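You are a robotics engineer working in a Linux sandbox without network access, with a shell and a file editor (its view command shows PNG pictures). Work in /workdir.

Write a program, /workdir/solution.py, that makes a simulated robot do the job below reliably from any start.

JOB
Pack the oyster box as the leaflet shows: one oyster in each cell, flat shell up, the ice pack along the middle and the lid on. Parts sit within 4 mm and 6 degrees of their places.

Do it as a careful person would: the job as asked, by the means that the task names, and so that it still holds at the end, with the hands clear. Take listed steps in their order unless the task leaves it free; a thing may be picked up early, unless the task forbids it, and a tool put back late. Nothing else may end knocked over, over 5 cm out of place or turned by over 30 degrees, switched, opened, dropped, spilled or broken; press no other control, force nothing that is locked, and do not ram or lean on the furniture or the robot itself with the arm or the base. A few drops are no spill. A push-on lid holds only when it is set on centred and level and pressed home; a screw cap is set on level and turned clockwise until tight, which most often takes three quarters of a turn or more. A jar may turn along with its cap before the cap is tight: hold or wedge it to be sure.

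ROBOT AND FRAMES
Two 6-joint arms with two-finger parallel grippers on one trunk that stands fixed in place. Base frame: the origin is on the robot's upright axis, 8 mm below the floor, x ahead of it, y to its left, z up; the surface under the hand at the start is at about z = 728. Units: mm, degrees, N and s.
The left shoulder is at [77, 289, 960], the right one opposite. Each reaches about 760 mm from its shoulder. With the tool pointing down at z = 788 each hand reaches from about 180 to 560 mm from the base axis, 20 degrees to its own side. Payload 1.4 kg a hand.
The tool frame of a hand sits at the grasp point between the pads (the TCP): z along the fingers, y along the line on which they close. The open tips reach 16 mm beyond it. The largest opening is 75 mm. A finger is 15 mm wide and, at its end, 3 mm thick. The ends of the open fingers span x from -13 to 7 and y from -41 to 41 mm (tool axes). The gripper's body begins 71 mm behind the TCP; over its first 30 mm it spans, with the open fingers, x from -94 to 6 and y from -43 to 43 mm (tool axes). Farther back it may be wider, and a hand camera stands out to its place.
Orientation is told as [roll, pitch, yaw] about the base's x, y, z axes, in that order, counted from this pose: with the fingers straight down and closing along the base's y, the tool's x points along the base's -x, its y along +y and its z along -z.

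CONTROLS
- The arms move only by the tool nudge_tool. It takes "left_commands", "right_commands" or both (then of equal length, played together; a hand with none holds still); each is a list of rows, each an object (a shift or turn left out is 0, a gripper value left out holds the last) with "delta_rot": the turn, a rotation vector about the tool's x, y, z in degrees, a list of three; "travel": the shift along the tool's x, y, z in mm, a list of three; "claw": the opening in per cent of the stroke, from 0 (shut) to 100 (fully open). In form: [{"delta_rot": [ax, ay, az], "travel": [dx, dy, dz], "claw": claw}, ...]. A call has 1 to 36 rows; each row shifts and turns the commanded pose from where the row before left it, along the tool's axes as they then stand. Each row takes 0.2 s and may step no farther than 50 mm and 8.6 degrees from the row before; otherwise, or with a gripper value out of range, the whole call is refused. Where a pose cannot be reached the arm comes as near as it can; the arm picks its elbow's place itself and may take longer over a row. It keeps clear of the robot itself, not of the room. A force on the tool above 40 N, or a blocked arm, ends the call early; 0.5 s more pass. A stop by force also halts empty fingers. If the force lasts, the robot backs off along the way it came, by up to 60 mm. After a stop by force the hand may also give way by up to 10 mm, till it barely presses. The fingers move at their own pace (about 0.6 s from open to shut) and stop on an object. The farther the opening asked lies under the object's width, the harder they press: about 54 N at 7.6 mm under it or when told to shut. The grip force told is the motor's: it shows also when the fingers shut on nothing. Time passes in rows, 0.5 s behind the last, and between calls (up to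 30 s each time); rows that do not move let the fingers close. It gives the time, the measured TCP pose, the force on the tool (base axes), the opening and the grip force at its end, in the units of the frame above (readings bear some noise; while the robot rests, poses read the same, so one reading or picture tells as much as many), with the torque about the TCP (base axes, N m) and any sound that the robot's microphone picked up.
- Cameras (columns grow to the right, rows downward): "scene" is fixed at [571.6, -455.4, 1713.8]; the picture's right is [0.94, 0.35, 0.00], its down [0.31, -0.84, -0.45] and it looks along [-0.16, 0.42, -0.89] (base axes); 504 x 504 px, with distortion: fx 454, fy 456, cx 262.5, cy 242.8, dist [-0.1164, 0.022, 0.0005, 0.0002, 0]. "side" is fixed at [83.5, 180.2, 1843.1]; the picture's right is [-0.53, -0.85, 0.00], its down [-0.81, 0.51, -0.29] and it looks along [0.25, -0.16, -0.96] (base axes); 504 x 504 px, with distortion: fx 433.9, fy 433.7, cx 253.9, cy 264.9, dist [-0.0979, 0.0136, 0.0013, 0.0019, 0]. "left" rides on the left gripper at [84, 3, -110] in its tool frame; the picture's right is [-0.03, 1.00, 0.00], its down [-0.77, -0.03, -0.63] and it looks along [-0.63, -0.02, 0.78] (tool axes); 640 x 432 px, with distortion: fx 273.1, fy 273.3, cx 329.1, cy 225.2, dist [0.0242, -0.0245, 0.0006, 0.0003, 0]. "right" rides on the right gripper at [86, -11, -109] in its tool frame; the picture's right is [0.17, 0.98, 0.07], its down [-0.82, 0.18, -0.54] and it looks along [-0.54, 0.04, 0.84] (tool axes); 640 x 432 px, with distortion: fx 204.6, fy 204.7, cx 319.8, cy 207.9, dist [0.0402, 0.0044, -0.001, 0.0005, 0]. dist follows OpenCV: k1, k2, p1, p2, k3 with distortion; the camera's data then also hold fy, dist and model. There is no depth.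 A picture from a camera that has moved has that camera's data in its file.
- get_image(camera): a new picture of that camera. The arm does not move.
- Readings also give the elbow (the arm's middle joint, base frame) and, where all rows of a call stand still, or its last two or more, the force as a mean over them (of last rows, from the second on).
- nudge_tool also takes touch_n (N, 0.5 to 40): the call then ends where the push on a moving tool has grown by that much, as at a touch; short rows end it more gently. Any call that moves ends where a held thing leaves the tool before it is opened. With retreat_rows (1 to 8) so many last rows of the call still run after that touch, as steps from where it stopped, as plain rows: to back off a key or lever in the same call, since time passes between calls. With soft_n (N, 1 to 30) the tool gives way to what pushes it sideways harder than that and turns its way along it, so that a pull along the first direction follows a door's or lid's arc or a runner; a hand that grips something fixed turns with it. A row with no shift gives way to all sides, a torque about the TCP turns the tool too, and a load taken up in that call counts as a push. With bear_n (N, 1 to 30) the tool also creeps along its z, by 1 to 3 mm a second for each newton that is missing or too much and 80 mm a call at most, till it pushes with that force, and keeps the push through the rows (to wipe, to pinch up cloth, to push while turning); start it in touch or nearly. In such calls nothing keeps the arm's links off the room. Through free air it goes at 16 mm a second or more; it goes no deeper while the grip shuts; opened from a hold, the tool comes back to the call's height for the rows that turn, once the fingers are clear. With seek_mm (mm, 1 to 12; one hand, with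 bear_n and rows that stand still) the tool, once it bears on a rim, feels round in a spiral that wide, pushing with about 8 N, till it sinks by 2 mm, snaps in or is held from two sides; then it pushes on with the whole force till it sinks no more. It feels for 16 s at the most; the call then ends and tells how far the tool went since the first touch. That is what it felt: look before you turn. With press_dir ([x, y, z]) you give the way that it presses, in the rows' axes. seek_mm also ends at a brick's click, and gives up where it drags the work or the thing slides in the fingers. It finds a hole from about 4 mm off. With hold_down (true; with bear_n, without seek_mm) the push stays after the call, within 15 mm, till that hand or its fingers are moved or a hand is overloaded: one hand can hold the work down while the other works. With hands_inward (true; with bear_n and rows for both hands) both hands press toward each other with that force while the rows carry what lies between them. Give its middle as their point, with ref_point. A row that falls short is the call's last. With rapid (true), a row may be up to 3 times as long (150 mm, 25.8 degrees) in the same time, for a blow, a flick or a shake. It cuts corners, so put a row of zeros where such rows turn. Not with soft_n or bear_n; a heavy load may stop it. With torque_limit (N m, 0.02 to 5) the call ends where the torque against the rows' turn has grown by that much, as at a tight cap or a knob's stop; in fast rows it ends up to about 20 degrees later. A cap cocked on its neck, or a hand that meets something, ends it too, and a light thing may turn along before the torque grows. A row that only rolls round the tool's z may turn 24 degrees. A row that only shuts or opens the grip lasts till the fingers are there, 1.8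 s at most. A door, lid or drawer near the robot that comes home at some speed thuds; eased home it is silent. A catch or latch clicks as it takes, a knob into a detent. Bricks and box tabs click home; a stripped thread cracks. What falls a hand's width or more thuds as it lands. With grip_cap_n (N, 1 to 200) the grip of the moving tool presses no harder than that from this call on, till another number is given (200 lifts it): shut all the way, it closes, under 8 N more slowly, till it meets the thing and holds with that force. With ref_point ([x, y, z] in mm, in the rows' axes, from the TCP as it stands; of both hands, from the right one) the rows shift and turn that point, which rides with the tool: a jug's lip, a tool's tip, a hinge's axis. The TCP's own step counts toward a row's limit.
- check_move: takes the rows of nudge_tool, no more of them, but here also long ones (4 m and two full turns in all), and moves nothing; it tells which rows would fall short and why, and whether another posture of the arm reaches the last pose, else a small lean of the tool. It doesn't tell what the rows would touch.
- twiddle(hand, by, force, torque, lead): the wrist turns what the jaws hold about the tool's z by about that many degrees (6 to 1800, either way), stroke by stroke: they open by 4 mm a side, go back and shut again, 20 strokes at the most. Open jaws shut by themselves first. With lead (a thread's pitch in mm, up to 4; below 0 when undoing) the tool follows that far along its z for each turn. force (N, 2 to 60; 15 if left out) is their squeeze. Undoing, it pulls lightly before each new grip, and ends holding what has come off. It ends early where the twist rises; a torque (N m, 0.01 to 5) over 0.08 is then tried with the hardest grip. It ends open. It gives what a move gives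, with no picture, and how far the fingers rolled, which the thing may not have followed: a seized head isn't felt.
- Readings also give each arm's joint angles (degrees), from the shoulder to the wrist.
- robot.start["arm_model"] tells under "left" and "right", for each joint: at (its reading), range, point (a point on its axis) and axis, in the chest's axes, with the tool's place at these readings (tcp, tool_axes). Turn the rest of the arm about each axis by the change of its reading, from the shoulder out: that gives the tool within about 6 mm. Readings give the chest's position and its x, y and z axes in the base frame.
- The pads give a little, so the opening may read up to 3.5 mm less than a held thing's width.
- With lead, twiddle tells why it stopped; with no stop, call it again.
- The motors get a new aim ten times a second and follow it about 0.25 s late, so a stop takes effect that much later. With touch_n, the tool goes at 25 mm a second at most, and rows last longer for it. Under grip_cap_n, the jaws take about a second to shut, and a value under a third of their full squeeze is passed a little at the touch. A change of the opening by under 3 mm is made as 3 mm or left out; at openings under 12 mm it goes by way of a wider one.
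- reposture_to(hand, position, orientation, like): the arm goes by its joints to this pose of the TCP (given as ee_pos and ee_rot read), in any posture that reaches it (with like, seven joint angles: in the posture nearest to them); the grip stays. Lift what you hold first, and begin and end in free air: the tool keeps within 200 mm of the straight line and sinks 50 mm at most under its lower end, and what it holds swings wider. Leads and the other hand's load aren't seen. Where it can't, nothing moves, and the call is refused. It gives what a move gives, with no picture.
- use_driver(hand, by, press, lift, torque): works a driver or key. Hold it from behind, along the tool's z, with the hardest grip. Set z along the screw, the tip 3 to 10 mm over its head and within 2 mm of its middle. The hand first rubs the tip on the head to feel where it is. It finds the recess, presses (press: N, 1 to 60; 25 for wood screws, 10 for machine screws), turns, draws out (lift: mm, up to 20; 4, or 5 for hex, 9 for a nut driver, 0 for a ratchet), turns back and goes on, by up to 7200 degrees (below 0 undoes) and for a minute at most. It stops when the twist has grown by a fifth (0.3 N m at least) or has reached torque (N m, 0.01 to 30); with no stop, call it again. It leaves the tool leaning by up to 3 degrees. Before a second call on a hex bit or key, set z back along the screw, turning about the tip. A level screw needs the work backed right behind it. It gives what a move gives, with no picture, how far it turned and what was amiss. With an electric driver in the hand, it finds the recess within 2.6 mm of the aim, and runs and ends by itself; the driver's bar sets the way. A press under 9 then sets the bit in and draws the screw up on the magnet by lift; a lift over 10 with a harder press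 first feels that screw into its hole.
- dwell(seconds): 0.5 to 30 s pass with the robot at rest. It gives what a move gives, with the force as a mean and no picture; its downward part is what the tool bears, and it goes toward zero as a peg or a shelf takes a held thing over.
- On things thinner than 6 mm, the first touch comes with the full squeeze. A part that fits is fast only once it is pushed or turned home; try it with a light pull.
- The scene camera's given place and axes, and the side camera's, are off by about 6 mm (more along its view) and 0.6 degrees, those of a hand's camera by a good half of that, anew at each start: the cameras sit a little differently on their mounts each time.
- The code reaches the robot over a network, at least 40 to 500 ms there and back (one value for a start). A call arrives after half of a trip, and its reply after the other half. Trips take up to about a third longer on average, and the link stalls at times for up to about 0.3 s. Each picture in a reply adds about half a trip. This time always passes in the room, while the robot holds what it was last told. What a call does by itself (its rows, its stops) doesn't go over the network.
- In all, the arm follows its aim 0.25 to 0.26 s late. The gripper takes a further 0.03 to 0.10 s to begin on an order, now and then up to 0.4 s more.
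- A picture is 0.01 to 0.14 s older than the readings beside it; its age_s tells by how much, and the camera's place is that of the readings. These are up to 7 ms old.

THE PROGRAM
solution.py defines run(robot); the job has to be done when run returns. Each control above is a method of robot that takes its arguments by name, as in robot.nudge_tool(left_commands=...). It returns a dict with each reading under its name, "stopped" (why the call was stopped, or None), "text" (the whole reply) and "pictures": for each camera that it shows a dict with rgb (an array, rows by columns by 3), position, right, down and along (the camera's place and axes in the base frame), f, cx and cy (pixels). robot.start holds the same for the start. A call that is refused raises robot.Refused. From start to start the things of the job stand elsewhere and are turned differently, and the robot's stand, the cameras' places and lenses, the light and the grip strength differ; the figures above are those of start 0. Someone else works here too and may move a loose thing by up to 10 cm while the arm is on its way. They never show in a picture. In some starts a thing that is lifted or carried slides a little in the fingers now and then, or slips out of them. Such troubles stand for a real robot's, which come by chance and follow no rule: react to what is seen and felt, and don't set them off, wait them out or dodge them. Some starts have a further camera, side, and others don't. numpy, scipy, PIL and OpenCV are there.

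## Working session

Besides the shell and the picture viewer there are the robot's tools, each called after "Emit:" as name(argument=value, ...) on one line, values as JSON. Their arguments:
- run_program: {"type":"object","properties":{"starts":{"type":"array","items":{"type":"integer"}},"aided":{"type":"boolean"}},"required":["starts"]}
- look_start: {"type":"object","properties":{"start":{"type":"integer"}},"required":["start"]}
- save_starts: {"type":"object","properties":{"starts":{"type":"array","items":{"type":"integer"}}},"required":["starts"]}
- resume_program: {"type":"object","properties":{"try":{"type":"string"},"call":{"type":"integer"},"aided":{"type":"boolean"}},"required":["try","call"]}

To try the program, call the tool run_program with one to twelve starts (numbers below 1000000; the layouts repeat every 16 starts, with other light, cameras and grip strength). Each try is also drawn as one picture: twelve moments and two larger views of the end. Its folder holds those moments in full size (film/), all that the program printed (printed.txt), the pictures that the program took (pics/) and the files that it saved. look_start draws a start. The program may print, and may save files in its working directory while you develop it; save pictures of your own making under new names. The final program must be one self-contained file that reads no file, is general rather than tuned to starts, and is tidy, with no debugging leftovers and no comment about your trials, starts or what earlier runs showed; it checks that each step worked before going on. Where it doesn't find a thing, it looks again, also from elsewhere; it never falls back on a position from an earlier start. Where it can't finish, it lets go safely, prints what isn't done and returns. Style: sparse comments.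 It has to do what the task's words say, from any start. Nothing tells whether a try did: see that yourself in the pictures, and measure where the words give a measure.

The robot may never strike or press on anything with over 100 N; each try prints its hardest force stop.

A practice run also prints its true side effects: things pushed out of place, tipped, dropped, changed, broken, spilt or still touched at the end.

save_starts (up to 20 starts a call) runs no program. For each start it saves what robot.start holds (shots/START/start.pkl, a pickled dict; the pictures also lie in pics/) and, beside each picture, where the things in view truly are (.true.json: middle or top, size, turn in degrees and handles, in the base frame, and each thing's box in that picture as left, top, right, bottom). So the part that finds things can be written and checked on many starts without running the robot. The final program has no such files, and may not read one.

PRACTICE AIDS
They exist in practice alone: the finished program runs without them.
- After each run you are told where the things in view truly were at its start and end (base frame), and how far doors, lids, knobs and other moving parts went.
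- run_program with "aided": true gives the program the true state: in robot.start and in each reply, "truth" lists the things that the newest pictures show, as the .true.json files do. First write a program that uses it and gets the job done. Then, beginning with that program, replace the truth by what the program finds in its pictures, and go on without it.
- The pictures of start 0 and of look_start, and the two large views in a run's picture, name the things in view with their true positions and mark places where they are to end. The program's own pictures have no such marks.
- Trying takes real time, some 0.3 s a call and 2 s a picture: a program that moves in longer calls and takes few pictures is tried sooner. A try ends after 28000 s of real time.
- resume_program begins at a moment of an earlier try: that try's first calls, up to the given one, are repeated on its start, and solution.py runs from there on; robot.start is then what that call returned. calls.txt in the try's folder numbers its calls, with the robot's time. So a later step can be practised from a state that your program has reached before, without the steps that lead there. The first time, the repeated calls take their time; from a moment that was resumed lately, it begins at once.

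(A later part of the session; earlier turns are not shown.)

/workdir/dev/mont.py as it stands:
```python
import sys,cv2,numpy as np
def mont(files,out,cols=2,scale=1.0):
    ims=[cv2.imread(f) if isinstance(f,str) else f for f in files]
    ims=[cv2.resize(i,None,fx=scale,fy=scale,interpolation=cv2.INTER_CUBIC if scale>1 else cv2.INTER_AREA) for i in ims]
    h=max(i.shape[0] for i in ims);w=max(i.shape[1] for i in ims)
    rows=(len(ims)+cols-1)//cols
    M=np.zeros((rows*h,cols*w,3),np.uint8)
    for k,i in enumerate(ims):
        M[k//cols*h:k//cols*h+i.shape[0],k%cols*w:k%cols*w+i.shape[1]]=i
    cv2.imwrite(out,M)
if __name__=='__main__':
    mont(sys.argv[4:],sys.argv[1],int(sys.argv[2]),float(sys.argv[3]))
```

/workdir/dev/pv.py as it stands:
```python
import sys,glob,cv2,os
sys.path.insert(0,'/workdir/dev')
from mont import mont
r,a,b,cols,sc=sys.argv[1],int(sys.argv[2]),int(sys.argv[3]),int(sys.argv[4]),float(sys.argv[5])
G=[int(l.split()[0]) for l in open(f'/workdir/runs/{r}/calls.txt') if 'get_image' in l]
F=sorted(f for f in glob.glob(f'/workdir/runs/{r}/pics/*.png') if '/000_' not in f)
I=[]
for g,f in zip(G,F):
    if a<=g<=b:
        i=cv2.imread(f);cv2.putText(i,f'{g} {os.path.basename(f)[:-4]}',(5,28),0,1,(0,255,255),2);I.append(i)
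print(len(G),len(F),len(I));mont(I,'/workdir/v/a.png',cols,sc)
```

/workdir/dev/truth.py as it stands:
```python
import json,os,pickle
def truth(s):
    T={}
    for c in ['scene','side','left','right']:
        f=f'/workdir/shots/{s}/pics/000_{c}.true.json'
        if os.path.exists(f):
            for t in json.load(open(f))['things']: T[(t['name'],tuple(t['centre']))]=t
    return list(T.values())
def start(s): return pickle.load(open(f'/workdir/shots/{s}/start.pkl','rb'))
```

```bash
cd /workdir; cat src/06_search.py; cat src/07_arm.py
```

```text
# ---------------------------------------------------------------- finding things

WORK_AREA = (0, -520), (950, 800)


def covers(corners, points, margin=0.0):
    """Whether the points lie, seen from above, this far within the hull of the corners."""
    sides = ConvexHull(corners[:, :2]).equations
    return np.max(points[..., :2] @ sides[:, :2].T + sides[:, 2], -1) < -margin


def outlines(corners, poses):
    """Points round the hull of the corners as seen from above, for each of these poses."""
    ring = corners[ConvexHull(corners[:, :2]).vertices]
    points = np.vstack([np.linspace(a, b, int(np.linalg.norm(b - a) / 18) + 1, endpoint=False)
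                        for a, b in zip(ring, np.roll(ring, 1, 0))])
    return points @ np.swapaxes(poses[..., :3, :3], -1, -2) + poses[..., None, :3, 3]


class Area:
    """A grid over a piece of the table."""

    def __init__(self, low, high, step=3.0):
        self.low, self.step = np.array(low[:2], float), step
        self.grid = np.dstack(np.meshgrid(*[np.arange(a, b, step) for a, b in zip(low[:2], high)], indexing="ij"))

    def colours(self, views, kind, height, screens=(), beyond=0.0):
        """How well each point at this height looks like the kind from all sides; NaN where it is not seen."""
        points = np.c_[self.grid.reshape(-1, 2), np.full(self.grid.size // 2, height)]
        total, count = np.zeros((2, len(points)))
        for view in views:
            pixels = view.project(points)
            seen = view.contains(pixels)
            seen[seen] = ~hidden(view.eye, points[seen] + beyond * (points[seen] - view.eye), [*screens, TRUNK])
            total[seen] += (0.1 + 0.9 * likeness(kind, sample(view.rgb, pixels[seen]))) ** -0.5
            count += seen
        return np.where(count > 0, (count / np.maximum(total, 1)) ** 2, np.nan).reshape(self.grid.shape[:2])

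    def likely_poses(self, part, views, scene, count):
        """Poses, as high and as tilted as the part's own, at which its footprint suits the colours best."""
        start = shift(*-part.middle[:2]) @ part.pose
        corners = apply(start, part.shape.corners)
        radii = np.linalg.norm(corners[:, :2], axis=1)
        height = corners[np.argmax(radii + 0.01 * corners[:, 2]), 2] - 2
        colours = self.colours(views, part.aspect, height, scene, 0.5 if "divider" in part.kind else 0)
        colours = np.nan_to_num(colours - 0.5, nan=-0.25).astype(np.float32)
        half = int((radii.max() + 16) / self.step)
        cells = (np.indices((2 * half + 1,) * 2).transpose(1, 2, 0) - half) * self.step
        best, best_yaw = np.full(colours.shape, -1.0), np.zeros(colours.shape)
        for yaw in np.arange(0, 360 if part.kind == "oyster" else 180, 1.5 * self.step / radii.max() / DEG):
            sides = ConvexHull(apply(turn_z(yaw), corners)[:, :2]).equations
            distance = np.max(cells @ sides[:, :2].T + sides[:, 2], -1)
            inside, around = (distance < 0) & (distance > -20), (distance > 3) & (distance < 13)
            score = cv2.filter2D(colours, -1, inside / inside.sum() - 0.7 * around / around.sum(), borderType=0)
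            best, best_yaw = np.maximum(score, best), np.where(score > best, yaw, best_yaw)
        poses = []
        for _ in range(count):
            cell = np.unravel_index(best.argmax(), best.shape)
            poses.append(shift(*self.grid[cell]) @ turn_z(best_yaw[cell]) @ start)
            away = (self.grid - self.grid[cell]) @ turn_z(best_yaw[cell])[:2, :2]
            best[np.all(np.abs(away) < np.maximum(0.3 * np.ptp(corners[:, :2], axis=0), 12), -1)] = -1
        return poses


def fit_twin(part, pose, views, scene, spread, tries, riders=()):
    """A twin of the part, fitted from this pose on, and its fit."""
    twin, *twins = map(copy, (part, *riders))
    twin.move(pose, twins)
    return twin, recognise(twin, views, scene, spread, tries, twins)


def fit_twice(part, pose, views, scene, spread, riders):
    """Like fit_twin, with a second, wider try in case the first one took the wrong edges."""
    twin, fit = fit_twin(part, pose, views, scene, spread, 150, riders)
    if fit.share < 0.9:
        second = fit_twin(part, twin.pose, views, scene, np.multiply(spread, level(1.5, 1.5, 1.5, 1, 1)), 150, riders)
        if merit(second[1]) > merit(fit) + 0.04:
            return second
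    return twin, fit


def best_fit(part, poses, views, scene, spread, tries=24, riders=()):
    """Tries the part at each pose; gives the twin that fits best, and its fit."""
    best, most = (part, Fit(0.0, 0.0)), 0
    for pose in poses:
        twin, fit = fit_twin(part, pose, views, scene, spread, tries, riders)
        if merit(fit) > most and (value := worth(twin, fit, scene)) > most:
            best, most = (twin, fit), value
    return best


def merit(fit):
    return fit.share * fit.length / (fit.length + 20)


def worth(twin, fit, scene):
    """The merit of a fit, less a price for what the twin overlaps. The pan may have been pushed unnoticed."""
    return merit(fit) - sum(0.2 if other.kind == "pan" else 2 for other in scene if twin.overlaps(other))


def convincing(part, fit):
    return fit.share > (0.62 if part.kind == "box" or overturned(part.pose) else 0.72) and fit.length > 25


def level(along, across, yaw, height=0.01, tilt=0.01):
    """The doubt about the pose of a thing that stands about level."""
    return along, across, height, tilt, tilt, yaw


class Table:
    """What is known of the things."""

    def __init__(self):
        self.height, self.scale, self.parts = 720.0, 1.0, []
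        self.surely_top = None

    def resize(self, height, scale):
        for part in self.parts:
            part.pose = raised(part.pose, height - self.height)
            part.resize(scale)
        self.height, self.scale = height, scale

    def new(self, kind, height=0.0):
        part = Part(kind, self.scale, shift(z=self.height + height))
        if kind == "ice pack":
            part.shadow_top = self.height + 8
        return part

    def every(self, kind):
        return [part for part in self.parts if kind in part.kind]

    def the(self, kind):
        return self.every(kind)[0]

    def without(self, *parts):
        return [part for part in self.parts if part not in parts]

    def riders(self, holder):
        """The things that stand in the box or in the block."""
        top = {"box": RIM - 4, "block": BLOCK_PLATE + 6}.get(holder.kind, -np.inf) * self.scale
        return [part for part in self.without(holder)
                if part.pose[2, 3] - holder.pose[2, 3] < top and covers(holder.corners, part.middle)]

    def floor(self, points):
        """The height of the level surface beneath each point."""
        floors = {"box": FLOOR * self.scale, "block": BLOCK_PLATE * self.scale, "pan": ICE_LEVEL,
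                  "lid": LID_TOP * self.scale}
        return self.height + np.max([floors.get(part.kind, 0) * covers(part.corners, points) for part in self.parts], 0)

    def set_down(self, part, pose):
        """The pose in which the part comes to rest on whatever lies beneath it there."""
        pose = levelled(pose, 0)
        foot = outlines(part.shape.corners[part.shape.corners[:, 2] < 9], pose)
        foot[:, 2] = self.floor(foot)
        edges = np.vstack([apply(other.pose, other.shape.surface) for other in self.parts if other.kind != "leaflet"])
        planes = ConvexHull(np.vstack([foot, edges[covers(foot, edges, 3)], pose[:3, 3]])).equations
        planes = planes[planes[:, 2] > 0.01]
        heights = -(planes[:, :2] @ pose[:2, 3] + planes[:, 3]) / planes[:, 2]
        tilt = np.cross(UP, planes[heights.argmin(), :3]) / DEG
        return from_twist([*pose[:2, 3], heights.min(), *tilt]) @ turn_z(yaw_of(pose))

    def lacking(self, *parts):
        rest = copy(self)
        rest.parts = self.without(*parts)
        return rest

    def search(self, part, riders, views):
        """Looks for a part around where it was last; gives the twin that fits best, and its fit."""
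        def evidence(found):
            twin, fit = found
            return merit(support([twin], views, rest.parts)) + 0.2 * max(0, fit.share - 1)

        rest = self.lacking(part, *riders)
        twin, fit = upright = rest.search_lying(part, np.eye(4), riders, views)
        if not part.pattern or fit.share > 1 and (covers(self.the("box").corners, twin.middle) or evidence(upright) > 0.8):
            return upright
        attitudes = on_flat_shell(self.scale), on_side(self.scale, 1), on_side(self.scale, -1)
        return max(upright, *[rest.search_lying(part, attitude, riders, views) for attitude in attitudes], key=evidence)

    def search_lying(self, part, attitude, riders, views):
        """Looks for a part that lies in this attitude, flat or propped on something."""
        area, yaw = Area(part.middle - 200, part.middle + 200), 400 / part.shape.radius
        poses = [pose @ inverse(attitude) for height in (FLOOR, DIVIDER_TOP)
                 for pose in area.likely_poses(part.at(raised(attitude, self.height + height)), views, self.parts, 4)]
        if part.kind == "oyster":
            poses = [pose @ turn_z(angle) for pose in poses for angle in (-15, 15, 165, 195)]
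        else:
            poses = [pose @ turn_z(180 * (pose[:3, 0] @ part.pose[:3, 0] < 0)) for pose in poses]
        flat = [levelled(pose, self.floor(pose[:3, 3])) @ attitude for pose in poses]
        rough = best_fit(part, [part.pose] + flat, views, self.parts, level(5, 5, yaw), 40, riders)[0]
        best = fit_twice(part, rough.pose, views, self.parts, level(4, 4, yaw / 2), riders)
        if part.kind not in ("oyster", "ice pack", "lid") or lies_on_side(attitude):
            return best
        poses += [part.pose, best[0].pose]
        for doubt in level(9, 9, 1.5 * yaw, 5, yaw), level(3, 3, yaw / 2, 2, yaw / 2):
            twin, fit = best_fit(part, [self.set_down(part, pose) @ attitude for pose in poses], views, self.parts, doubt, 150)
            poses = [twin.pose @ inverse(attitude)]
        trusted = fit.share > 1 or not part.pattern or overturned(twin.pose)
        pan = self.every("pan")
        return (twin, fit) if trusted and worth(twin, fit, pan) > worth(*best, pan) + 0.03 else best

    def add(self, part, fit):
        if merit(fit) < 0.55:
            raise Trouble(f"the {part.kind} was not found")
        self.parts.append(part)

    def find_lid(self, views):
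        """The lid also tells the table's height and the size of the things."""
        found = []
        for self.scale in np.arange(0.91, 1.08, 0.02):
            lid = self.new("lid")
            poses = Area(*WORK_AREA, 5).likely_poses(lid, views, [], 3)
            found.append((best_fit(lid, poses, views, [], level(6, 6, 2, 8, 0.5)), self.scale))
        (lid, fit), self.scale = max(found, key=lambda entry: merit(entry[0][1]))
        lid.pose = shift(*lid.pose[:3, 3]) @ turn_z(yaw_of(lid.pose))
        self.height = lid.pose[2, 3]
        self.add(lid, fit)

    def find(self, kind, views):
        part = self.new(kind)
        poses = Area(*WORK_AREA).likely_poses(part, views, self.parts, 3)
        self.add(*best_fit(part, poses, views, self.parts, level(5, 5, 2), 40))

    def find_leaflet(self, views):
        part = self.new("leaflet")
        poses = Area((450, -300), (1000, 700), 10).likely_poses(part, views, self.parts, 3)
        facing = [pose @ turn_z(180 * (pose[0, 1] < 0)) for pose in poses]
        self.add(*best_fit(part, facing, views, self.parts, level(15, 15, 4), 40))

    def find_dividers(self, views):
        """The three dividers and their block. The long one may stand beside the block."""
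        group, rows = self.new("dividers", BLOCK_PLATE * self.scale), []
        for pose, yaw in itertools.product(Area(*WORK_AREA, 5).likely_poses(group, views, self.parts, 3), (0, 180)):
            row = [Part(kind, self.scale, pose @ turn_z(yaw) @ shift(y=slot * BLOCK_PITCH * self.scale))
                   for kind, slot in (("long divider", -1), ("short divider", 0), ("short divider", 1))]
            total = 0
            for k, part in enumerate(row):
                beside_block = [part.pose @ shift(0, -12, -BLOCK_PLATE * self.scale)] * (k == 0)
                row[k], fit = best_fit(part, [part.pose] + beside_block, views, self.parts + row[:k] + row[k + 1:],
                                       level(10, 6, 3), 60)
                total += merit(fit)
            rows.append((total, row))
        row = max(rows, key=lambda entry: entry[0])[1]
        return row + [Part("block", self.scale, raised(row[1].pose, -BLOCK_PLATE * self.scale))]

    def add_dividers(self, views):
        self.parts += self.find_dividers(views)
        for part in self.parts[-4:]:
            if merit(align(part, views, self.parts, level(5, 2, 1))) < 0.55 and part.kind != "block":
                raise Trouble(f"the {part.kind} was not found")

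    def find_oysters(self, views):
        part = self.new("oyster", ICE_LEVEL)
        found = [best_fit(part, [pose @ turn_z(yaw) for yaw in (-15, 15, 165, 195)], views, self.parts, level(4, 4, 10))
                 for pose in Area(*WORK_AREA, 4).likely_poses(part, views, self.parts, 14)]
        for part, fit in sorted(found, key=lambda entry: -merit(entry[1])):
            if len(self.every("oyster")) < len(CELLS) and not any(map(part.overlaps, self.parts)):
                self.add(part, fit)
        if len(self.every("oyster")) < len(CELLS):
            raise Trouble("not all oysters were found")

    def study_oysters(self, views):
        oysters = self.every("oyster")
        for part in oysters:
            both_ways = part.pose, part.pose @ turn_z(180)
            part.pose = best_fit(part, both_ways, views, self.without(part), level(3, 2, 4))[0].pose
        pattern = Pattern(oysters, views, self.parts)
        for part in oysters:
            part.pattern = pattern

    def find_pan(self, views, points):
        """The pan is the patch of ice around these points."""
        area = Area(points.min(0) - 150, points.max(0)[:2] + 150)
        ice = area.colours(views, "ice", self.height + ICE_LEVEL, self.without(*self.every("pan"))) > 0.45
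        for part in self.parts:
            if part.kind in ("oyster", "ice pack") and abs(part.pose[2, 3] - self.height - ICE_LEVEL) < 4:
                ice |= covers(part.corners, area.grid)
        labels = cv2.connectedComponents(cv2.morphologyEx(ice.astype(np.uint8), cv2.MORPH_OPEN, np.ones((5, 5))))[1]
        counts = np.bincount(labels[covers(points, area.grid)], minlength=2)[1:]
        (x, y), (length, width), yaw = cv2.minAreaRect(area.grid[labels == 1 + counts.argmax()].astype(np.float32))
        if not 170 < min(length, width) <= max(length, width) < 340:
            raise Trouble("the ice pan was not found")
        pan = Part("pan", 1.0, shift(x, y, self.height) @ turn_z(yaw))
        pan.shape = Shape(pan_pieces(length / 2 + 7, width / 2 + 7), 8)
        self.parts = self.without(*self.every("pan")) + [pan]


# ---------------------------------------------------------------- moving an arm

FRICTION = np.array([0.5, 0.15, 0.9, 0.75, 0.72, 0.62])
LEAST_TURN = np.array([0.35, 0.22, 0.55, 0, 0, 0])


class Arm:
    """One arm: its readings, the aim that its motors were last given, and its calibration."""

    def __init__(self, robot, side):
        self.robot, self.side = robot, side
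        self.errors, self.friction, self.gains = ERROR_MEAN.astype(float), FRICTION, np.eye(3)
        self.home = np.array([35.0 if side == "left" else -35.0, 10, 90, 70, 0, 0])
        self.q = self.reply = self.load = self.held = None
        self.read(robot.start)
        self.aim = self.q
        self.lens = View(robot.start["pictures"][side])
        self.stated_mount = self.mount = inverse(forward(side, self.q)) @ self.lens.pose
        self.camera_shape = camera_shape(self.mount[:3, 3])

    def read(self, reply):
        self.reply = reply
        roll, pitch, yaw = self.reading("ee_rot")
        q = backward(self.side, shift(*self.reading("ee_pos")) @ turn_z(yaw) @ turn_y(pitch) @ turn_x(roll) @ DOWN)
        sign = 1 if self.side == "left" else -1
        joints = (np.delete(self.reading("joint angles"), 2) - [0, 0, 0, 0, 90, 0]) * [-sign, 1, 1, 1, sign, sign]
        self.q = q if np.all(np.abs(q - joints) < 1) else joints

    def reading(self, name):
        return self.reply[f"{self.side}_{name}"]

    @property
    def gap(self):
        return self.reading("finger_gap")

    @property
    def lag(self):
        return self.aim - self.q

    @property
    def angles(self):
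        """What the motors would read here if they pulled against nothing but gravity."""
        return self.q - self.errors[1] * MOTOR_GAIN * self.lag

    @property
    def pose(self):
        return self.pose_at(self.angles)

    def pose_at(self, q):
        return true_links(self.side, self.errors, q)[-1]

    def solve(self, poses):
        """The angles at which the hand truly has these poses."""
        poses = poses @ inverse(from_twist(self.errors[3]))
        stated = faded(self.side, inverse(from_twist(self.errors[2])), backward(self.side, poses)) @ poses
        q = backward(self.side, stated) - self.errors[0]
        return q + self.errors[1] * gravity_torque(q)

    def above(self, pose, height):
        """The pose raised, and leaning outward as far as the arm needs to reach it."""
        place = shift(*raised(pose, height)[:3, 3])
        axis = unit(np.cross((place - SHOULDER[self.side])[:3, 3], UP))
        for lean in range(12):
            leaned = place @ from_twist([0, 0, 0, *lean * axis]) @ inverse(place) @ raised(pose, height)
            if joint_room(self.solve(leaned)) > 2:
                return leaned
        return raised(pose, height)

    def solids(self, q=None, gap=None):
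        """Upper arm, forearm, wrist, hand, camera and what the hand holds."""
        links = true_links(self.side, self.errors, self.angles if q is None else q)
        hand = hand_shape(int(np.clip(round(self.gap if gap is None else gap), 0, STROKE)))
        shapes = UPPER_ARM_SHAPE, FOREARM_SHAPE, WRIST_SHAPE, hand, self.camera_shape
        load = [self.load.at(links[-1] @ self.held)] if self.load else []
        return [Solid(shape, pose) for shape, pose in zip(shapes, links + links[-1:])] + load

    def resync(self):
        """Makes the aim known again by setting it to where the arm stands."""
        self.aim = self.q
        with suppress(self.robot.Refused):
            self.read(self.robot.reposture_to(hand=self.side, position=list(self.reading("ee_pos")),
                                              orientation=list(self.reading("ee_rot"))))

    def fine_steps(self, a, b):
        distance, angle = difference(forward(self.side, a), forward(self.side, b))
        return [b] if distance < 48 and angle < 8.4 else self.fine_steps(a, (a + b) / 2) + self.fine_steps((a + b) / 2, b)

    def send(self, path, gap=None, touching=False, **options):
        path = [q for a, b in zip([self.aim, *path], path) for q in self.fine_steps(a, b)]
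        for first in range(0, len(path), 36):
            piece = path[first:first + 36]
            poses = [forward(self.side, q) for q in [self.aim] + piece]
            twists = [to_twist(inverse(a) @ b).tolist() for a, b in zip(poses, poses[1:])]
            rows = [{"travel": twist[:3], "delta_rot": twist[3:]} for twist in twists]
            if gap is not None:
                rows[0]["claw"] = float(np.clip(100 * gap / STROKE, 0, 100))
            self.read(self.robot.nudge_tool(**{f"{self.side}_commands": rows}, **options))
            self.aim, stopped = piece[-1], self.reply["stopped"]
            if stopped or "short" in self.reply["text"]:
                self.resync()
                if stopped or not touching:
                    raise Trouble(f"the {self.side} arm was stopped: {stopped or 'it fell short'}")

    def lead(self, q, way):
        """How far the aim has to run ahead of joints that turn this way (-1 to 1) against their friction."""
        load = np.abs(gravity_torque(q)) * (0, 1, 0, 0, 0, 0)
        return way * (self.friction + 0.14 * load) - 0.03 * load

    def follow(self, path, gap=None, touching=False):
        """Takes the joints through these angles."""
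        path = np.array([self.angles, *path])
        if np.min(joint_room(path[1:])) < min(0, joint_room(path[0])):
            raise Trouble(f"the {self.side} arm does not reach there")
        way, rows = np.zeros(6), []
        for before, q in zip(path, path[1:]):
            way = np.where(np.abs(q - before) > 0.08 / len(path), np.sign(q - before), way)
            rows += [before + self.lead(q, way)] * (not rows) + [q + self.lead(q, way)]
        rows += rows[-1:] * 2 + [path[-1] + self.lead(path[-1], 0)]
        if self.load:
            rows = [q + self.stretch(q, GRIPS[self.load.kind].weight * UP) for q in rows]
        self.send(np.clip(rows, JOINT_LOW - 2, JOINT_HIGH + 2), gap, touching)
        if not touching:
            self.learn((path[-1] - self.angles) * np.abs(way), way)

    def learn(self, miss, way):
        """Shares out a miss in free air between the joints' friction and a drift of the aim."""
        sway = np.linalg.inv(self.levers(self.aim)) * np.repeat((0.75, 0.1), 3)
        drift, noise = sway @ sway.T, np.diag(np.where(way, 0.09, 1))
        weighed = np.linalg.solve(drift + noise, miss)
        weighed /= max(1, np.sqrt(miss @ weighed) / 3)
        self.aim = self.aim - drift @ weighed
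        self.friction = np.clip(self.friction + 0.1 * way * (noise @ weighed), FRICTION - 0.5, FRICTION + 0.5)

    def travel(self, waypoints, step=40.0, gap=None):
        """Moves through these joint angles, easing in and out."""
        path, here = [], self.angles
        for goal in waypoints:
            count = 2
            while True:
                share = np.arange(count + 1) / count
                leg = [here + (goal - here) * s for s in share - 0.12 * np.sin(2 * np.pi * share)]
                poses = [forward(self.side, q) for q in leg]
                if np.all(np.max([difference(a, b) for a, b in zip(poses, poses[1:])], 0) < (step, 8.2)):
                    break
                count += 1 + count // 8
            path, here = path + leg[1:], goal
        self.follow(path, gap)

    def levers(self, q):
        """How the hand shifts and turns, in the base's axes, per degree of each joint."""
        pose = self.pose_at(q)
        twists = np.array([to_twist(inverse(pose) @ self.pose_at(q + step)) * 100 for step in 0.01 * np.eye(6)])
        return block_diag(pose[:3, :3], pose[:3, :3]) @ twists.T

    def steer(self, pose, step=8.0, gap=None, touching=False):
        """Moves the hand in a straight line. The wrist stands in for turns too small for the heavy joints."""
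        start, path = self.angles, self.solve(np.array(between(self.pose, pose, step, 3)))
        if np.isnan(path).any():
            raise Trouble(f"the {self.side} arm does not reach there")
        stay = np.abs(path - start).max(0) < LEAST_TURN
        levers = np.diag([1, 1, 0.4, 0.7, 0.7, 3]) @ self.levers(path[-1])
        instead = np.linalg.lstsq(levers[:, 3:], levers @ ((path[-1] - start) * stay), rcond=None)[0]
        path[:, 3:] += np.linspace(0, instead, len(path) + 1)[1:]
        self.follow(np.where(stay, start, path), gap, touching)

    def settle(self, pose, tolerance, rounds, touching=False):
        """Repeats a move until the hand is there, asking for a little less each time."""
        for tolerance in tolerance * 1.15 ** np.arange(rounds):
            miss = np.linalg.norm([*(self.pose - pose)[:3, 3], 1.5 * yaw_of(self.pose @ inverse(pose))])
            if miss < tolerance and difference(self.pose, pose)[1] < 1.5:
                break
            self.steer(pose, 6, touching=touching)

    def expect_down_at(self, pose, tolerance):
        if (self.pose - pose)[2, 3] > tolerance:
            self.send([self.angles])
            raise Trouble(f"the {self.side} hand came down on something")

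    def stretch(self, q, force):
        return force @ self.levers(q)[:3] / (1000 * DEG) * (1 / MOTOR_GAIN + self.errors[1])

    def straining(self, q, force):
        """The aim at which the hand, if it is held at these angles, pushes with this force."""
        stretch = self.stretch(q, force)
        return np.clip(q + stretch + self.lead(q, np.clip(stretch, -1, 1)), JOINT_LOW - 2, JOINT_HIGH + 2)

    def press(self, force):
        for shares in (0.15, 0.3, 0.5, 0.7, 0.9, 1, 1, 1), (0.6, 0.3, 0, 0):
            self.send([self.straining(self.angles, share * force) for share in shares], touching=True)

    def set_gap(self, gap):
        self.send([self.aim], gap)

    def shut(self, force):
        self.send([self.aim], 0, grip_cap_n=force)

    def loosen(self, gap):
        """Opens the fingers from a hold, short of wedging them between two walls; tells whether there was room."""
        held = self.gap
        self.set_gap(gap)
        if self.gap < min(gap, STROKE - 5) - 0.8:
            gap = self.gap - 0.7
            self.set_gap(0)
            if gap < held + 1.5:
                return False
            self.set_gap(gap)
        return True

    def picture(self):
        view = View(self.robot.get_image(camera=self.side)["pictures"][self.side])
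        q = backward(self.side, view.pose @ inverse(self.stated_mount))
        if np.all(np.abs(q - self.q) < 3):
            self.q = q
        view.arm, view.q, view.lag, view.pose = self, self.q, self.lag, self.pose @ self.mount
        view.rgb = cv2.transform(view.rgb, self.gains)
        return view
```

```bash
cd /workdir; python3 dev/pv.py 044_start107 160 186 4 0.6; ls runs/044_start107/pics | head -100 | tr '\n' ' '; ls runs/044_start106 runs/044_start107
```

```text
123 123 8
000_left.json 000_left.png 000_right.json 000_right.png 000_scene.json 000_scene.png 000_side.json 000_side.png 006_left.json 006_left.png 008_left.json 008_left.png 011_left.json 011_left.png 013_left.json 013_left.png 016_left.json 016_left.png 018_left.json 018_left.png 021_left.json 021_left.png 023_left.json 023_left.png 026_left.json 026_left.png 028_left.json 028_left.png 031_left.json 031_left.png 034_left.json 034_left.png 039_right.json 039_right.png 041_right.json 041_right.png 044_right.json 044_right.png 046_right.json 046_right.png 049_right.json 049_right.png 051_right.json 051_right.png 054_right.json 054_right.png 056_right.json 056_right.png 059_right.json 059_right.png 061_right.json 061_right.png 064_right.json 064_right.png 067_right.json 067_right.png 071_left.json 071_left.png 073_left.json 073_left.png 076_left.json 076_left.png 078_left.json 078_left.png 082_right.json 082_right.png 085_right.json 085_right.png 087_right.json 087_right.png 089_right.json 089_right.png 092_right.json 092_right.png 094_right.json 094_right.png 096_right.json 096_right.png 099_right.json 099_right.png 101_right.json 101_right.png 106_left.json 106_left.png 108_left.json 108_left.png 118_left.json 118_left.png 122_left.json 122_left.png 124_left.json 124_left.png 129_right.json 129_right.png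 134_left.json 134_left.png 136_left.json 136_left.png 148_left.json 148_left.png runs/044_start106:
aligns.pkl
calls.txt
film
film.png
follow.pkl
out.txt
pics
printed.txt
solution.py
texts.txt
truth.pkl

runs/044_start107:
aligns.pkl
calls.txt
ck_104.pkl
ck_136.pkl
ck_168.pkl
ck_184.pkl
ck_188.pkl
ck_194.pkl
ck_198.pkl
ck_204.pkl
ck_208.pkl
ck_214.pkl
ck_218.pkl
ck_241.pkl
ck_250.pkl
ck_278.pkl
ck_293.pkl
ck_307.pkl
ck_319.pkl
ck_333.pkl
ck_347.pkl
ck_361.pkl
ck_95.pkl
ck_98.pkl
film
film.png
follow.pkl
out.txt
pics
printed.txt
solution.py
texts.txt
truth.pkl
views.pkl
```

View /workdir/v/a.png

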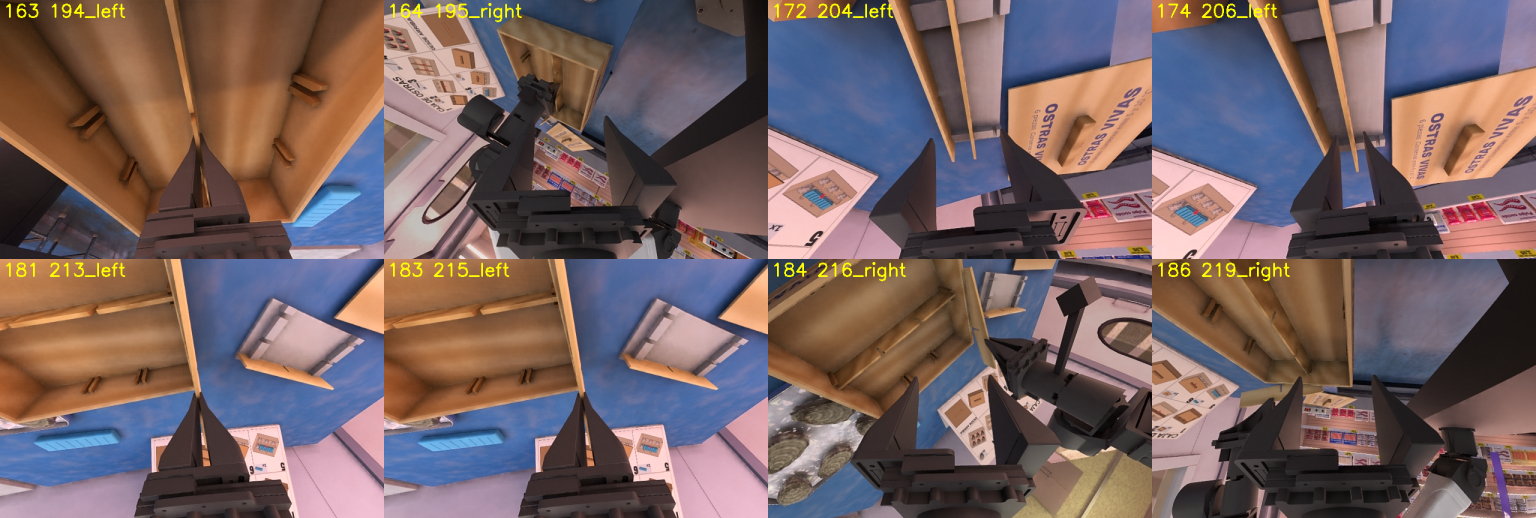

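```bash
cd /workdir; grep -n "" runs/044_start107/out.txt | sed -n 1,400p | cut -c1-220 | awk -F: '$1>=0' | grep -n -E "16[0-9]|17[0-9]|18[0-9]" | head -80; cat dev/hooks.py | head -120
```

```text
15:15:98 t314   align#4 lid 0.18 187 [-1.4 -1.3 -0.   0.   0.   0.1]
16:16:98 t314   align#5 lid 0.17 189 [-5.8 -0.  -0.   0.   0.   0.1]
25:25:108 t371   align#7 lid 0.97 185 [ 2.5 -1.8 -0.4 -0.  -0.  -0. ]
37:37:121 t395  align#9 lid 0.97 183 [ 0.6  0.4 -0.2 -0.  -0.  -0. ]
78:78:159 t486   align#26 long divider 0.94 186 [-0.1  0.  -0.1 -0.  -0.2 -0. ]
79:79:159 t486   align#27 long divider 0.93 187 [-2.3  0.   0.2  0.  -0.1 -0. ]
80:80:160 t491    traced [0.1 1.2 1.7|-0.2 -0.2 0.0]
81:81:160 t491   wiggled [0.1 1.2 1.7|-0.2 -0.2 0.0]
82:82:160 t491   height -0.3
83:83:162 t495   press [-0. -0. -8.] moved [-0.3 -0.8 -0.5|-0.1 0.0 -0.0]
84:84:164 t495   align#28 box 0.92 520 [-1.1 -0.2  0.2 -0.5 -0.  -0.4]
85:85:164 t495   align#29 long divider 0.93 85 [-0.9  0.4 -0.5  0.5 -1.1 -0.1]
86:86:164 t495   align#30 long divider 0.94 53 [ 2.  -0.1 -1.2 -0.1  0.6  0.2]
87:87:164 t495   RELEASE [ 0.6 -0.1 -1.9  0.9 -1.  -0.1]
88:88:165 t497    gap 28.1 -> 28.2 F 0
89:89:166 t499    steer [0.1 -0.0 -22.0|0.0 0.0 0.0] -> [-1.6 1.8 -1.0|0.1 0.2 0.0]
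90:90:167 t502    steer [-1.7 1.8 -68.8|0.1 0.2 0.0] -> [0.1 0.7 0.8|0.0 0.0 0.0]
91:91:168 t503    gap 75.0 -> 74.9 F 0
92:92:168 t503 ck
93:93:168 t503  MISFIT 0.00 long divider [0. 0. 0. 0. 0. 0.]
94:94:168 t503 ck
95:95:168 t503  GRIP left short divider [559. 314. 736.] x-22 p-10 r0 to [462. 113. 735.]
96:96:172 t520   align#31 short divider 0.99 161 [ 1.3 -0.8  0.  -0.   0.  -0.2]
97:97:173 t522   steer [5.6 0.3 18.2|0.1 -0.7 0.2] -> [0.3 -0.5 -0.3|0.3 0.1 -0.3]
98:98:174 t522   align#32 short divider 0.99 349 [ 0.8  0.4  0.5 -0.  -0.  -0. ]
99:99:175 t525   steer [0.7 1.0 20.8|0.2 0.1 -0.3] -> [-0.2 -1.6 2.6|-0.2 -0.1 0.1]
100:100:176 t526   steer [-0.2 -1.6 2.6|-0.2 -0.1 0.1] -> [0.5 1.3 1.5|0.1 -0.3 0.2]
101:101:177 t528   steer [0.5 1.3 1.5|0.1 -0.3 0.2] -> [0.5 -0.2 -0.1|-0.5 -0.2 -0.2]
102:102:179 t532  steer [0.4 -0.1 -30.0|-0.5 -0.2 -0.2] -> [-0.4 -0.3 1.6|-0.4 0.1 -0.3]
103:103:179 t532  PUT short divider
104:104:184 t544   align#33 box 0.16 853 [ 4.  -6.7  0.1 -0.   0.  -0.1]
105:105:184 t544   align#34 box 0.19 860 [ -2.3 -14.   -0.3   0.2  -0.    1. ]
106:106:184 t544 SAY Trying again: the box is not where it was.
107:107:184 t544 ck
108:108:184 t544  RECOVER short divider
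109:109:188 t559     align#35 box 0.93 956 [ 0. -0. -0.  0. -0.  0.]
110:110:188 t559    SEARCH box [398.  12. 728.] 0.93 956
111:111:188 t559   LOCATED box [398.  12. 728.]
112:112:188 t559 ck
113:113:188 t559  PUT short divider
142:142:218 t658    SEARCH box [ 290. -173.  728.] 0.86 853
143:143:218 t658   LOCATED box [ 290. -173.  728.]
160:160:230 t698     traced [-0.7 -2.5 13.9|-0.5 -0.4 -0.2]
161:161:230 t698    wiggled [-0.7 -2.5 13.9|-0.5 -0.4 -0.2]
162:162:231 t700    steer [-1.7 -1.8 -10.6|-0.5 -0.4 -0.2] -> [-0.4 -0.3 -5.0|-0.2 0.1 0.0]
163:163:232 t700    align#53 block 0.99 288 [-0.3  1.7 -0.9  0.3  0.1  0.2]
164:164:232 t700    align#54 short divider 0.98 108 [-0.2  0.1  0.3 -0.3 -0.2  0.3]
165:165:232 t700    align#55 short divider 0.98 103 [-3.1 -0.1  2.9  0.2 -0.2  0. ]
166:166:233 t702    steer [-1.3 0.1 -3.9|-0.4 0.4 0.0] -> [-0.1 -0.3 0.3|-0.3 0.2 0.0]
167:167:234 t710     traced [-0.6 -1.5 14.2|-0.1 -0.3 -0.2]
168:168:234 t710    wiggled [-0.6 -1.5 14.2|-0.1 -0.3 -0.2]
169:169:235 t712    steer [1.4 -2.9 -10.4|-0.1 -0.3 -0.2] -> [0.9 -1.1 -2.5|0.5 -0.2 0.2]
170:170:236 t712    align#56 block 0.99 285 [-0.4  1.3 -1.   0.4  0.1  0.3]
171:171:236 t712    align#57 short divider 0.98 108 [-0.2  0.   0.3  0.1  0.1  0.1]
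172:172:236 t712    align#58 short divider 0.98 103 [-3.4 -0.1  2.1  0.1  0.8  0.1]
173:173:237 t714    steer [-0.3 -0.5 -1.7|0.4 -0.3 0.1] -> [-0.6 -0.1 -4.9|0.5 0.4 0.0]
174:174:238 t715    steer [-0.6 -0.1 -4.9|0.5 0.4 0.0] -> [1.3 0.3 1.1|0.5 0.0 -0.0]
175:175:239 t717    steer [1.3 0.3 1.1|0.5 0.0 -0.0] -> [0.2 -1.5 -0.9|0.1 0.2 -0.0]
176:176:240 t719    steer [0.2 -1.5 -0.9|0.1 0.2 -0.0] -> [-0.8 -0.6 0.1|0.5 -0.0 -0.0]
177:177:241 t726     traced [1.7 -0.3 14.9|-0.0 -0.5 -0.2]
178:178:241 t726    wiggled [1.7 -0.3 14.9|-0.0 -0.5 -0.2]
179:179:241 t726 SAY Trying again: the short divider does not go back into the block.
180:180:241 t726 ck
181:181:241 t726  RECOVER short divider
182:182:242 t729   steer [0.0 -0.0 -17.1|0.0 -0.0 0.0] -> [-1.0 -0.9 -1.4|0.0 0.2 0.0]
183:183:246 t739     align#59 box 0.83 1123 [-0. -0.  0. -0.  0.  0.]
184:184:246 t739     align#60 box 0.83 1123 [-0. -0.  0. -0.  0. -0.]
185:185:246 t739    SEARCH box [ 291. -172.  728.] 0.83 1123
186:186:250 t749     align#61 box 0.83 2110 [ 0. -0.  0. -0.  0.  0.]
187:187:250 t749     align#62 box 0.83 2111 [-0. -0.  0. -0.  0. -0.]
188:188:250 t749    SEARCH box [ 291. -172.  728.] 0.83 2110
189:189:250 t749   LOCATED box [ 291. -172.  728.]
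222:222:274 t815   align#80 short divider 0.95 169 [-0.  -0.1 -0.  -0.2 -0.5 -0.1]
223:223:274 t815   align#81 short divider 0.95 169 [-0. -0.  0. -0. -0. -0.]
292:292:361 t1171     align#93 short divider 0.99 345 [-0.  0. -0.  0.  0. -0.]
293:293:361 t1171    SEARCH short divider [591. 288. 737.] 0.99 345
294:294:361 t1171   LOCATED short divider [591. 288. 737.]
295:295:361 t1171 ck
296:296:361 t1171  MISFIT 0.00 short divider [0. 0. 0. 0. 0. 0.]
315:315:362 t1178 END ['short divider', 'oyster', 'ice pack', 'lid']


# ---- dev hooks
import pickle as _pickle, time as _time
np.set_printoptions(precision=2, suppress=True, linewidth=200)
_out = open('out.txt', 'w')
_truth = open('truth.pkl', 'wb')
def P(*a): print(*a, file=_out, flush=True)
class Spy:
    def __init__(s, robot):
        s.r = robot; s.start = robot.start; s.Refused = robot.Refused; s.n = 0; s.f = open('texts.txt', 'w'); s.truth = robot.start.get('truth'); s.t = 0
    def __getstate__(s): return {}
    def __getattr__(s, name):
        if name.startswith('__'): raise AttributeError(name)
        def call(**k):
            t = _time.time(); r = getattr(s.r, name)(**k); s.n += 1; s.t = r.get('time_s', s.t)
            if r.get('truth') and name == 'get_image': _pickle.dump((s.n, r['truth']), _truth); _truth.flush()
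            print(s.n, name, {a: len(b) if 'commands' in a else b for a, b in k.items()}, 'real %.1f' % (_time.time() - t), r['text'].replace('\n', ' | '), file=s.f, flush=True)
            return r
        return call
import os as _os, glob as _glob, traceback as _tb
_G = {'spy': None, 'depth': 0, 'k': 0}
def _err(a, b):
    t = to_twist(shift(*-b[:3, 3]) @ a @ inverse(b) @ shift(*b[:3, 3])); return '[%.1f %.1f %.1f|%.1f %.1f %.1f]' % tuple(t)
def L(*a): P('%d t%.0f' % (_G['spy'].n, _G['spy'].t) + ' ' * _G['depth'], *a)
def _wrap(cls, name, before=None, after=None):
    f = getattr(cls, name) if cls else globals()[name]
    def g(*a, **k):
        if before: before(*a, **k)
        _G['depth'] += 1
        try: r = f(*a, **k)
        finally: _G['depth'] -= 1
        if after: after(r, *a, **k)
        return r
    setattr(cls, name, g) if cls else globals().__setitem__(name, g)
_follow = open('follow.pkl', 'wb'); _aligns = open('aligns.pkl', 'wb')
def _b_follow(s, *a, **k): _G['from'] = s.angles
def _a_follow(r, s, path, *a, **k): _pickle.dump((_G['spy'].n, s.side, _G['from'], np.array(path), r, s.angles, s.friction.copy(), s.load and s.load.kind), _follow); _follow.flush()
_wrap(Arm, 'follow', _b_follow, _a_follow)
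_wrap(Arm, 'steer', lambda s, p, *a, **k: _G.update(e=_err(s.pose, p)), lambda r, s, p, *a, **k: L('steer', _G['e'], '->', _err(s.pose, p)))
_wrap(Arm, 'press', lambda s, *a, **k: _G.update(p=s.pose), lambda r, s, f, *a, **k: L('press', f, 'moved', _err(s.pose, _G['p'])))
_wrap(Arm, 'set_gap', None, lambda r, s, g, *a, **k: L('gap %.1f -> %.1f F %.0f' % (g, s.gap, s.reading('gripper_force'))))
_wrap(Arm, 'read', None, lambda r, s, rep: [L('TEXT', l) for l in rep.get('text', '').split('\n') if any(w in l.lower() for w in ('sound', 'heard', 'short', 'stop', 'click', 'thud'))] if _G['spy'] else 0)
def _desc(g): return 'x%.0f p%.0f r%.0f' % (apply(g, PAD)[0], np.arcsin(g[2, 0]) / DEG, np.arcsin(g[2, 1]) / DEG)
_wrap(Job, 'grip', lambda s, l: L('GRIP', l.arm.side, l.part.kind, l.part.pose[:3, 3].round(), _desc(l.taking), 'to', l.goal[:3, 3].round()))
_wrap(Planner, 'lean', None, lambda r, *a: L('lean', to_twist(r[0])[3:5].round(), '%.1f' % r[1]))
_wrap(Job, 'release', lambda s, a: s.errand and s.errand.part is a.load and L('RELEASE', to_twist(inverse(s.errand.goal) @ a.pose @ a.held).round(1)))
_wrap(Job, 'review', None, lambda r, s, e, v: L('REVIEW', e.part.kind, e.miss.round(1)))
_wrap(Job, 'put', lambda s, e: L('PUT', e.part.kind))
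_wrap(Errand, 'expect_below', lambda s, h: L('height %.1f' % s.height))
_wrap(Errand, 'trace', None, lambda r, s, o: L('traced', _err(s.arm.pose, s.hand(*o[-1]))))
_wrap(Errand, 'wiggle', None, lambda r, s, t, b, *a: L('wiggled', _err(s.arm.pose, s.hand(b))))
_wrap(Job, 'misfit', None, lambda r, s, p, slot: r < 5 and L('MISFIT %.2f' % r, p.kind, min((to_twist(inverse(g) @ p.pose).round(1) for g in s.table.the('box').pose @ slot), key=lambda t: abs(t[5]))))
_wrap(Job, 'recover', lambda s: L('RECOVER', s.part.kind))
_wrap(Job, 'locate', None, lambda r, s, p: L('LOCATED', p.kind, p.pose[:3, 3].round()))
_wrap(Job, 'advance', lambda s, *a: save(s))
_wrap(Job, 'recover', lambda s: save(s))
_wrap(Table, 'find_pan', lambda s, v, p: _pickle.dump([_bare(x) for x in v], open('views.pkl', 'wb')))
_print = print
def print(*a, **k):
    if not k: L('SAY', *a)
    _print(*a, **k)
def _bare(v):
    v = copy(v); v.arm = None; v.rgb = cv2.imencode('.jpg', v.rgb[..., ::-1], [1, 97])[1]; return v
def _lite(p): return (p.kind, p.pose.copy()) if isinstance(p, Part) and p.kind != 'pan' else None
def _b_align(part, *a, **k): _G['a'] = part.pose
def _a_align(r, part, views, scene, spread, *a, **k):
    if _G.get('quiet'): return
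    _G['k'] += 1; L('align#%d' % _G['k'], part.kind, '%.2f %.0f' % r, to_twist(inverse(_G['a']) @ part.pose).round(1))
    _pickle.dump((_G['k'], _G['job'].table.scale, part.kind, _G['a'], part.pose, [_bare(v) for v in views], [_lite(p) for p in scene if p is not part and _lite(p)], spread), _aligns); _aligns.flush()
_wrap(None, 'recognise', _b_align, _a_align)
_wrap(Table, 'search', None, lambda r, s, p, *a: L('SEARCH', p.kind, r[0].pose[:3, 3].round(), '%.2f %.0f' % r[1]))
_wrap(None, 'best_fit', lambda *a, **k: _G.update(quiet=1), lambda r, *a, **k: _G.update(quiet=0))
Part.failed_grasps = (); Part.drift = np.zeros(3); Part.by_end = False; Solid.berth = 0; Errand.tries = 0
def save(job):
    keep = [(a.robot, a.reply) for a in job.arms]
    for a in job.arms: a.robot, a.reply = None, {k: v for k, v in a.reply.items() if k != 'pictures'}
    _pickle.dump(job, open('ck_%d.pkl' % _G['spy'].n, 'wb')); L('ck')
    for a, k in zip(job.arms, keep): a.robot, a.reply = k
class _Un(_pickle.Unpickler):
    def find_class(s, m, n): return globals()[n] if n in globals() and isinstance(globals()[n], type) and 'numpy' not in m else super().find_class(m, n)
def begin(robot, resume=None):
    import sys, types
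    if __name__ not in sys.modules or getattr(sys.modules[__name__], 'Job', 0) is not Job:
        m = types.ModuleType('sol_dev'); m.__dict__.update(globals()); sys.modules['sol_dev'] = m
        for c in list(globals().values()):
            if isinstance(c, type) and c.__module__ == __name__: c.__module__ = 'sol_dev'
    robot = _G['spy'] = Spy(robot)
    if resume:
        job = _Un(open(f'/workdir/runs/{resume[0]}/ck_{resume[1]}.pkl', 'rb')).load(); robot.n = resume[1]
        for a in job.arms: a.robot = robot; a.read(robot.start)
    else: job = Job(robot)
    _G['job'] = job
    return job
```

```bash
cd /workdir/dev; cat tr.py; python3 tr.py 044_start107 160 262 divider box 2>&1 | cut -c1-250 | head -70; cat off.py
```

```text
from off import *
r=sys.argv[1];a,b=int(sys.argv[2]),int(sys.argv[3]);last={}
for n,T in stream(r,'truth'):
    if a<=n<=b:
        o=[]
        for t in T:
            if any(w in t['name'] for w in sys.argv[4:]):
                s='%s%s y%.0f z%s'%(t['name'][:9],[round(x) for x in t['centre']],t['yaw'],[round(x) for x in t['foot_top_z']])
                if s not in last:o.append(s)
                last[s]=1
        if o:print(n,' | '.join(o).replace(', ',','))
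163 oyster bo[456,73,764] y-98 z[728,799] | long divi[456,74,754] y82 z[734,774] | short div[556,312,757] y54 z[737,777] | short div[585,291,757] y54 z[737,777] | box lid[491,521,744] y-122 z[728,759] | divider b[556,313,739] y-126 z[728,750]
181 oyster bo[397,13,764] y-97 z[728,799] | long divi[397,14,754] y83 z[734,774] | short div[476,136,820] y-9 z[774,867] | short div[586,291,757] y54 z[737,777] | divider b[557,312,739] y-126 z[728,750]
183 short div[475,136,820] y-9 z[774,867]
186 short div[475,135,820] y-9 z[774,867]
188 oyster bo[397,13,764] y-98 z[728,799]
191 oyster bo[349,-55,764] y-93 z[728,799] | long divi[349,-54,754] y87 z[734,774] | short div[414,73,819] y-10 z[775,862]
193 short div[414,73,819] y-9 z[776,862]
196 long divi[348,-54,754] y87 z[734,774] | short div[413,73,819] y-9 z[776,862]
201 oyster bo[308,-124,764] y-85 z[728,799] | long divi[307,-123,754] y95 z[734,774] | short div[351,12,818] y-5 z[777,859]
203 long divi[307,-124,754] y95 z[734,774]
208 oyster bo[308,-125,764] y-85 z[728,799]
211 oyster bo[290,-173,764] y-80 z[728,799] | long divi[290,-172,754] y100 z[734,774] | short div[306,-38,818] y2 z[775,860]
213 short div[306,-38,818] y2 z[776,860]
218 short div[305,-38,818] y2 z[776,860]
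221 short div[552,313,780] y53 z[748,812]
223 short div[559,311,769] y54 z[743,795] | short div[587,290,757] y55 z[737,777] | divider b[558,312,739] y-125 z[728,750]
232 short div[559,309,762] y55 z[741,783] | short div[588,289,757] y55 z[737,777] | divider b[559,310,739] y-125 z[728,750]
236 short div[559,309,764] y55 z[743,785] | short div[590,289,757] y55 z[737,777] | divider b[560,310,739] y-125 z[728,750]
244 short div[561,309,772] y55 z[752,793] | short div[591,289,757] y55 z[737,777] | divider b[562,310,739] y-125 z[728,750]
255 short div[279,-128,820] y10 z[799,841]
257 short div[280,-128,820] y10 z[799,841]
"""offline helpers: exec all of src, load surveys"""
import glob,pickle,sys,os,time,types
for _f in sorted(glob.glob('/workdir/src/*.py')):exec(compile(open(_f).read(),_f,'exec'))
np.set_printoptions(precision=2,suppress=True,linewidth=200)
from truth import start,truth
from mont import mont
def wrap(a,p=360):return (a+p/2)%p-p/2
def survey(s):
    D,st=pickle.load(open(glob.glob(f'/workdir/runs/00[78]_start{s}/survey.pkl')[0],'rb'))
    r=types.SimpleNamespace(start=st);arms=[Arm(r,h) for h in SHOULDER];V=[]
    for d in D:
        v=View.__new__(View);v.__dict__.update(d);v.arm=arms[d['arm']=='right'];V.append(v)
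    return arms,V
def draw(v,pts,sc=1,col=(0,255,0),im=None):
    if im is None:
        im=v.rgb[...,::-1].astype(np.uint8).copy();m=~v.free.repeat(4,0).repeat(4,1)[:im.shape[0],:im.shape[1]];im[m]=im[m]*.7+(0,0,40)
        im=cv2.resize(im,None,fx=sc,fy=sc,interpolation=cv2.INTER_CUBIC if sc>1 else cv2.INTER_AREA)
    if len(pts):
      px=v.project(pts)
      for p in px[np.abs(px).max(1)<2000]:cv2.circle(im,tuple(int(x) for x in((p+.5)*sc*16-8)),8,col,-1,cv2.LINE_AA,4)
    return im
def show(v,parts,sc=1):return draw(v,np.vstack([Edges(v,p,parts).points for p in parts]),sc)
def rect(v,T,xr,yr,res):
    X,Y=np.meshgrid(np.arange(xr[0],xr[1],res),np.arange(yr[1],yr[0],-res))
    px=v.project(apply(T,np.stack([X,Y,0*X],-1)));im=sample(v.rgb,px)[...,::-1].copy();im[~v.contains(px)]=0
    return im
def crop(v,part,scene,n=240,pad=1.25,dots=True):
    px=v.project(apply(part.pose,part.shape.corners));c=(px.max(0)+px.min(0))/2;sc=n/min(np.ptp(px,axis=0).max()*pad,700)
    M=np.array([[sc,0,n/2-sc*c[0]],[0,sc,n/2-sc*c[1]]]);im=cv2.warpAffine(draw(v,[]),M,(n,n),flags=cv2.INTER_CUBIC)
    if dots:
      for p in Edges(v,part,scene).pixels:cv2.circle(im,tuple(int(x) for x in(M@[*p,1])*16),10,(0,255,0),-1,cv2.LINE_AA,4)
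    return im
KIND={'oyster box':'box','cupped oyster':'oyster','box lid':'lid','divider block':'block'}
def true_parts(s):
    out={}
    for s2 in(s%16,s%16+16):
        for t in truth(s2):
            k=KIND.get(t['name'],t['name'])
            if not any(np.linalg.norm(p[:2,3]-t['centre'][:2])<8 for p in out.get(k,[])):out.setdefault(k,[]).append(shift(*t['centre'][:2],t['foot_top_z'][0])@turn_z(t['yaw']+(-90 if k=='oyster' else 0)))
            if k=='box':out['k']=(t['size'][0]+t['size'][1])/474
    return out
Solid.berth=0;Part.pattern=None;Part.shadow_top=-1
class Un(pickle.Unpickler):
    def find_class(s,m,n):return globals()[n] if m=='sol_dev' else super().find_class(m,n)
def rundir(r):return sorted(glob.glob(f'/workdir/runs/{r}' if '_' in str(r) else f'/workdir/runs/*_start{r}'))[-1]
def ck(r,n=None):
    n=n or min(int(f.split('_')[-1][:-4]) for f in glob.glob(rundir(r)+'/ck_*'));j=Un(open(f'{rundir(r)}/ck_{n}.pkl','rb')).load();j.table.resize(j.table.height,j.table.scale);return j
def stream(r,name):
    f=open(f'{rundir(r)}/{name}.pkl','rb')
    while True:
        try:yield Un(f).load()
        except EOFError:return
def aligns(r):
    for n,k,kind,a,b,V,sc,sp in stream(r,'aligns'):
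        for v in V:v.rgb=cv2.imdecode(v.rgb,1)[...,::-1].copy()
        yield n,Part(kind,k,a),Part(kind,k,b),V,[Part(x,k,p) for x,p in sc],sp
def _ss(s,d):s.__dict__.update(d);s.__dict__.setdefault('failed_grasps',())
Part.__setstate__=_ss
def tilt_of(p):return np.arccos(np.clip(p[2,2],-1,1))/DEG
Part.by_end=False;Part.drift=np.zeros(3)
```

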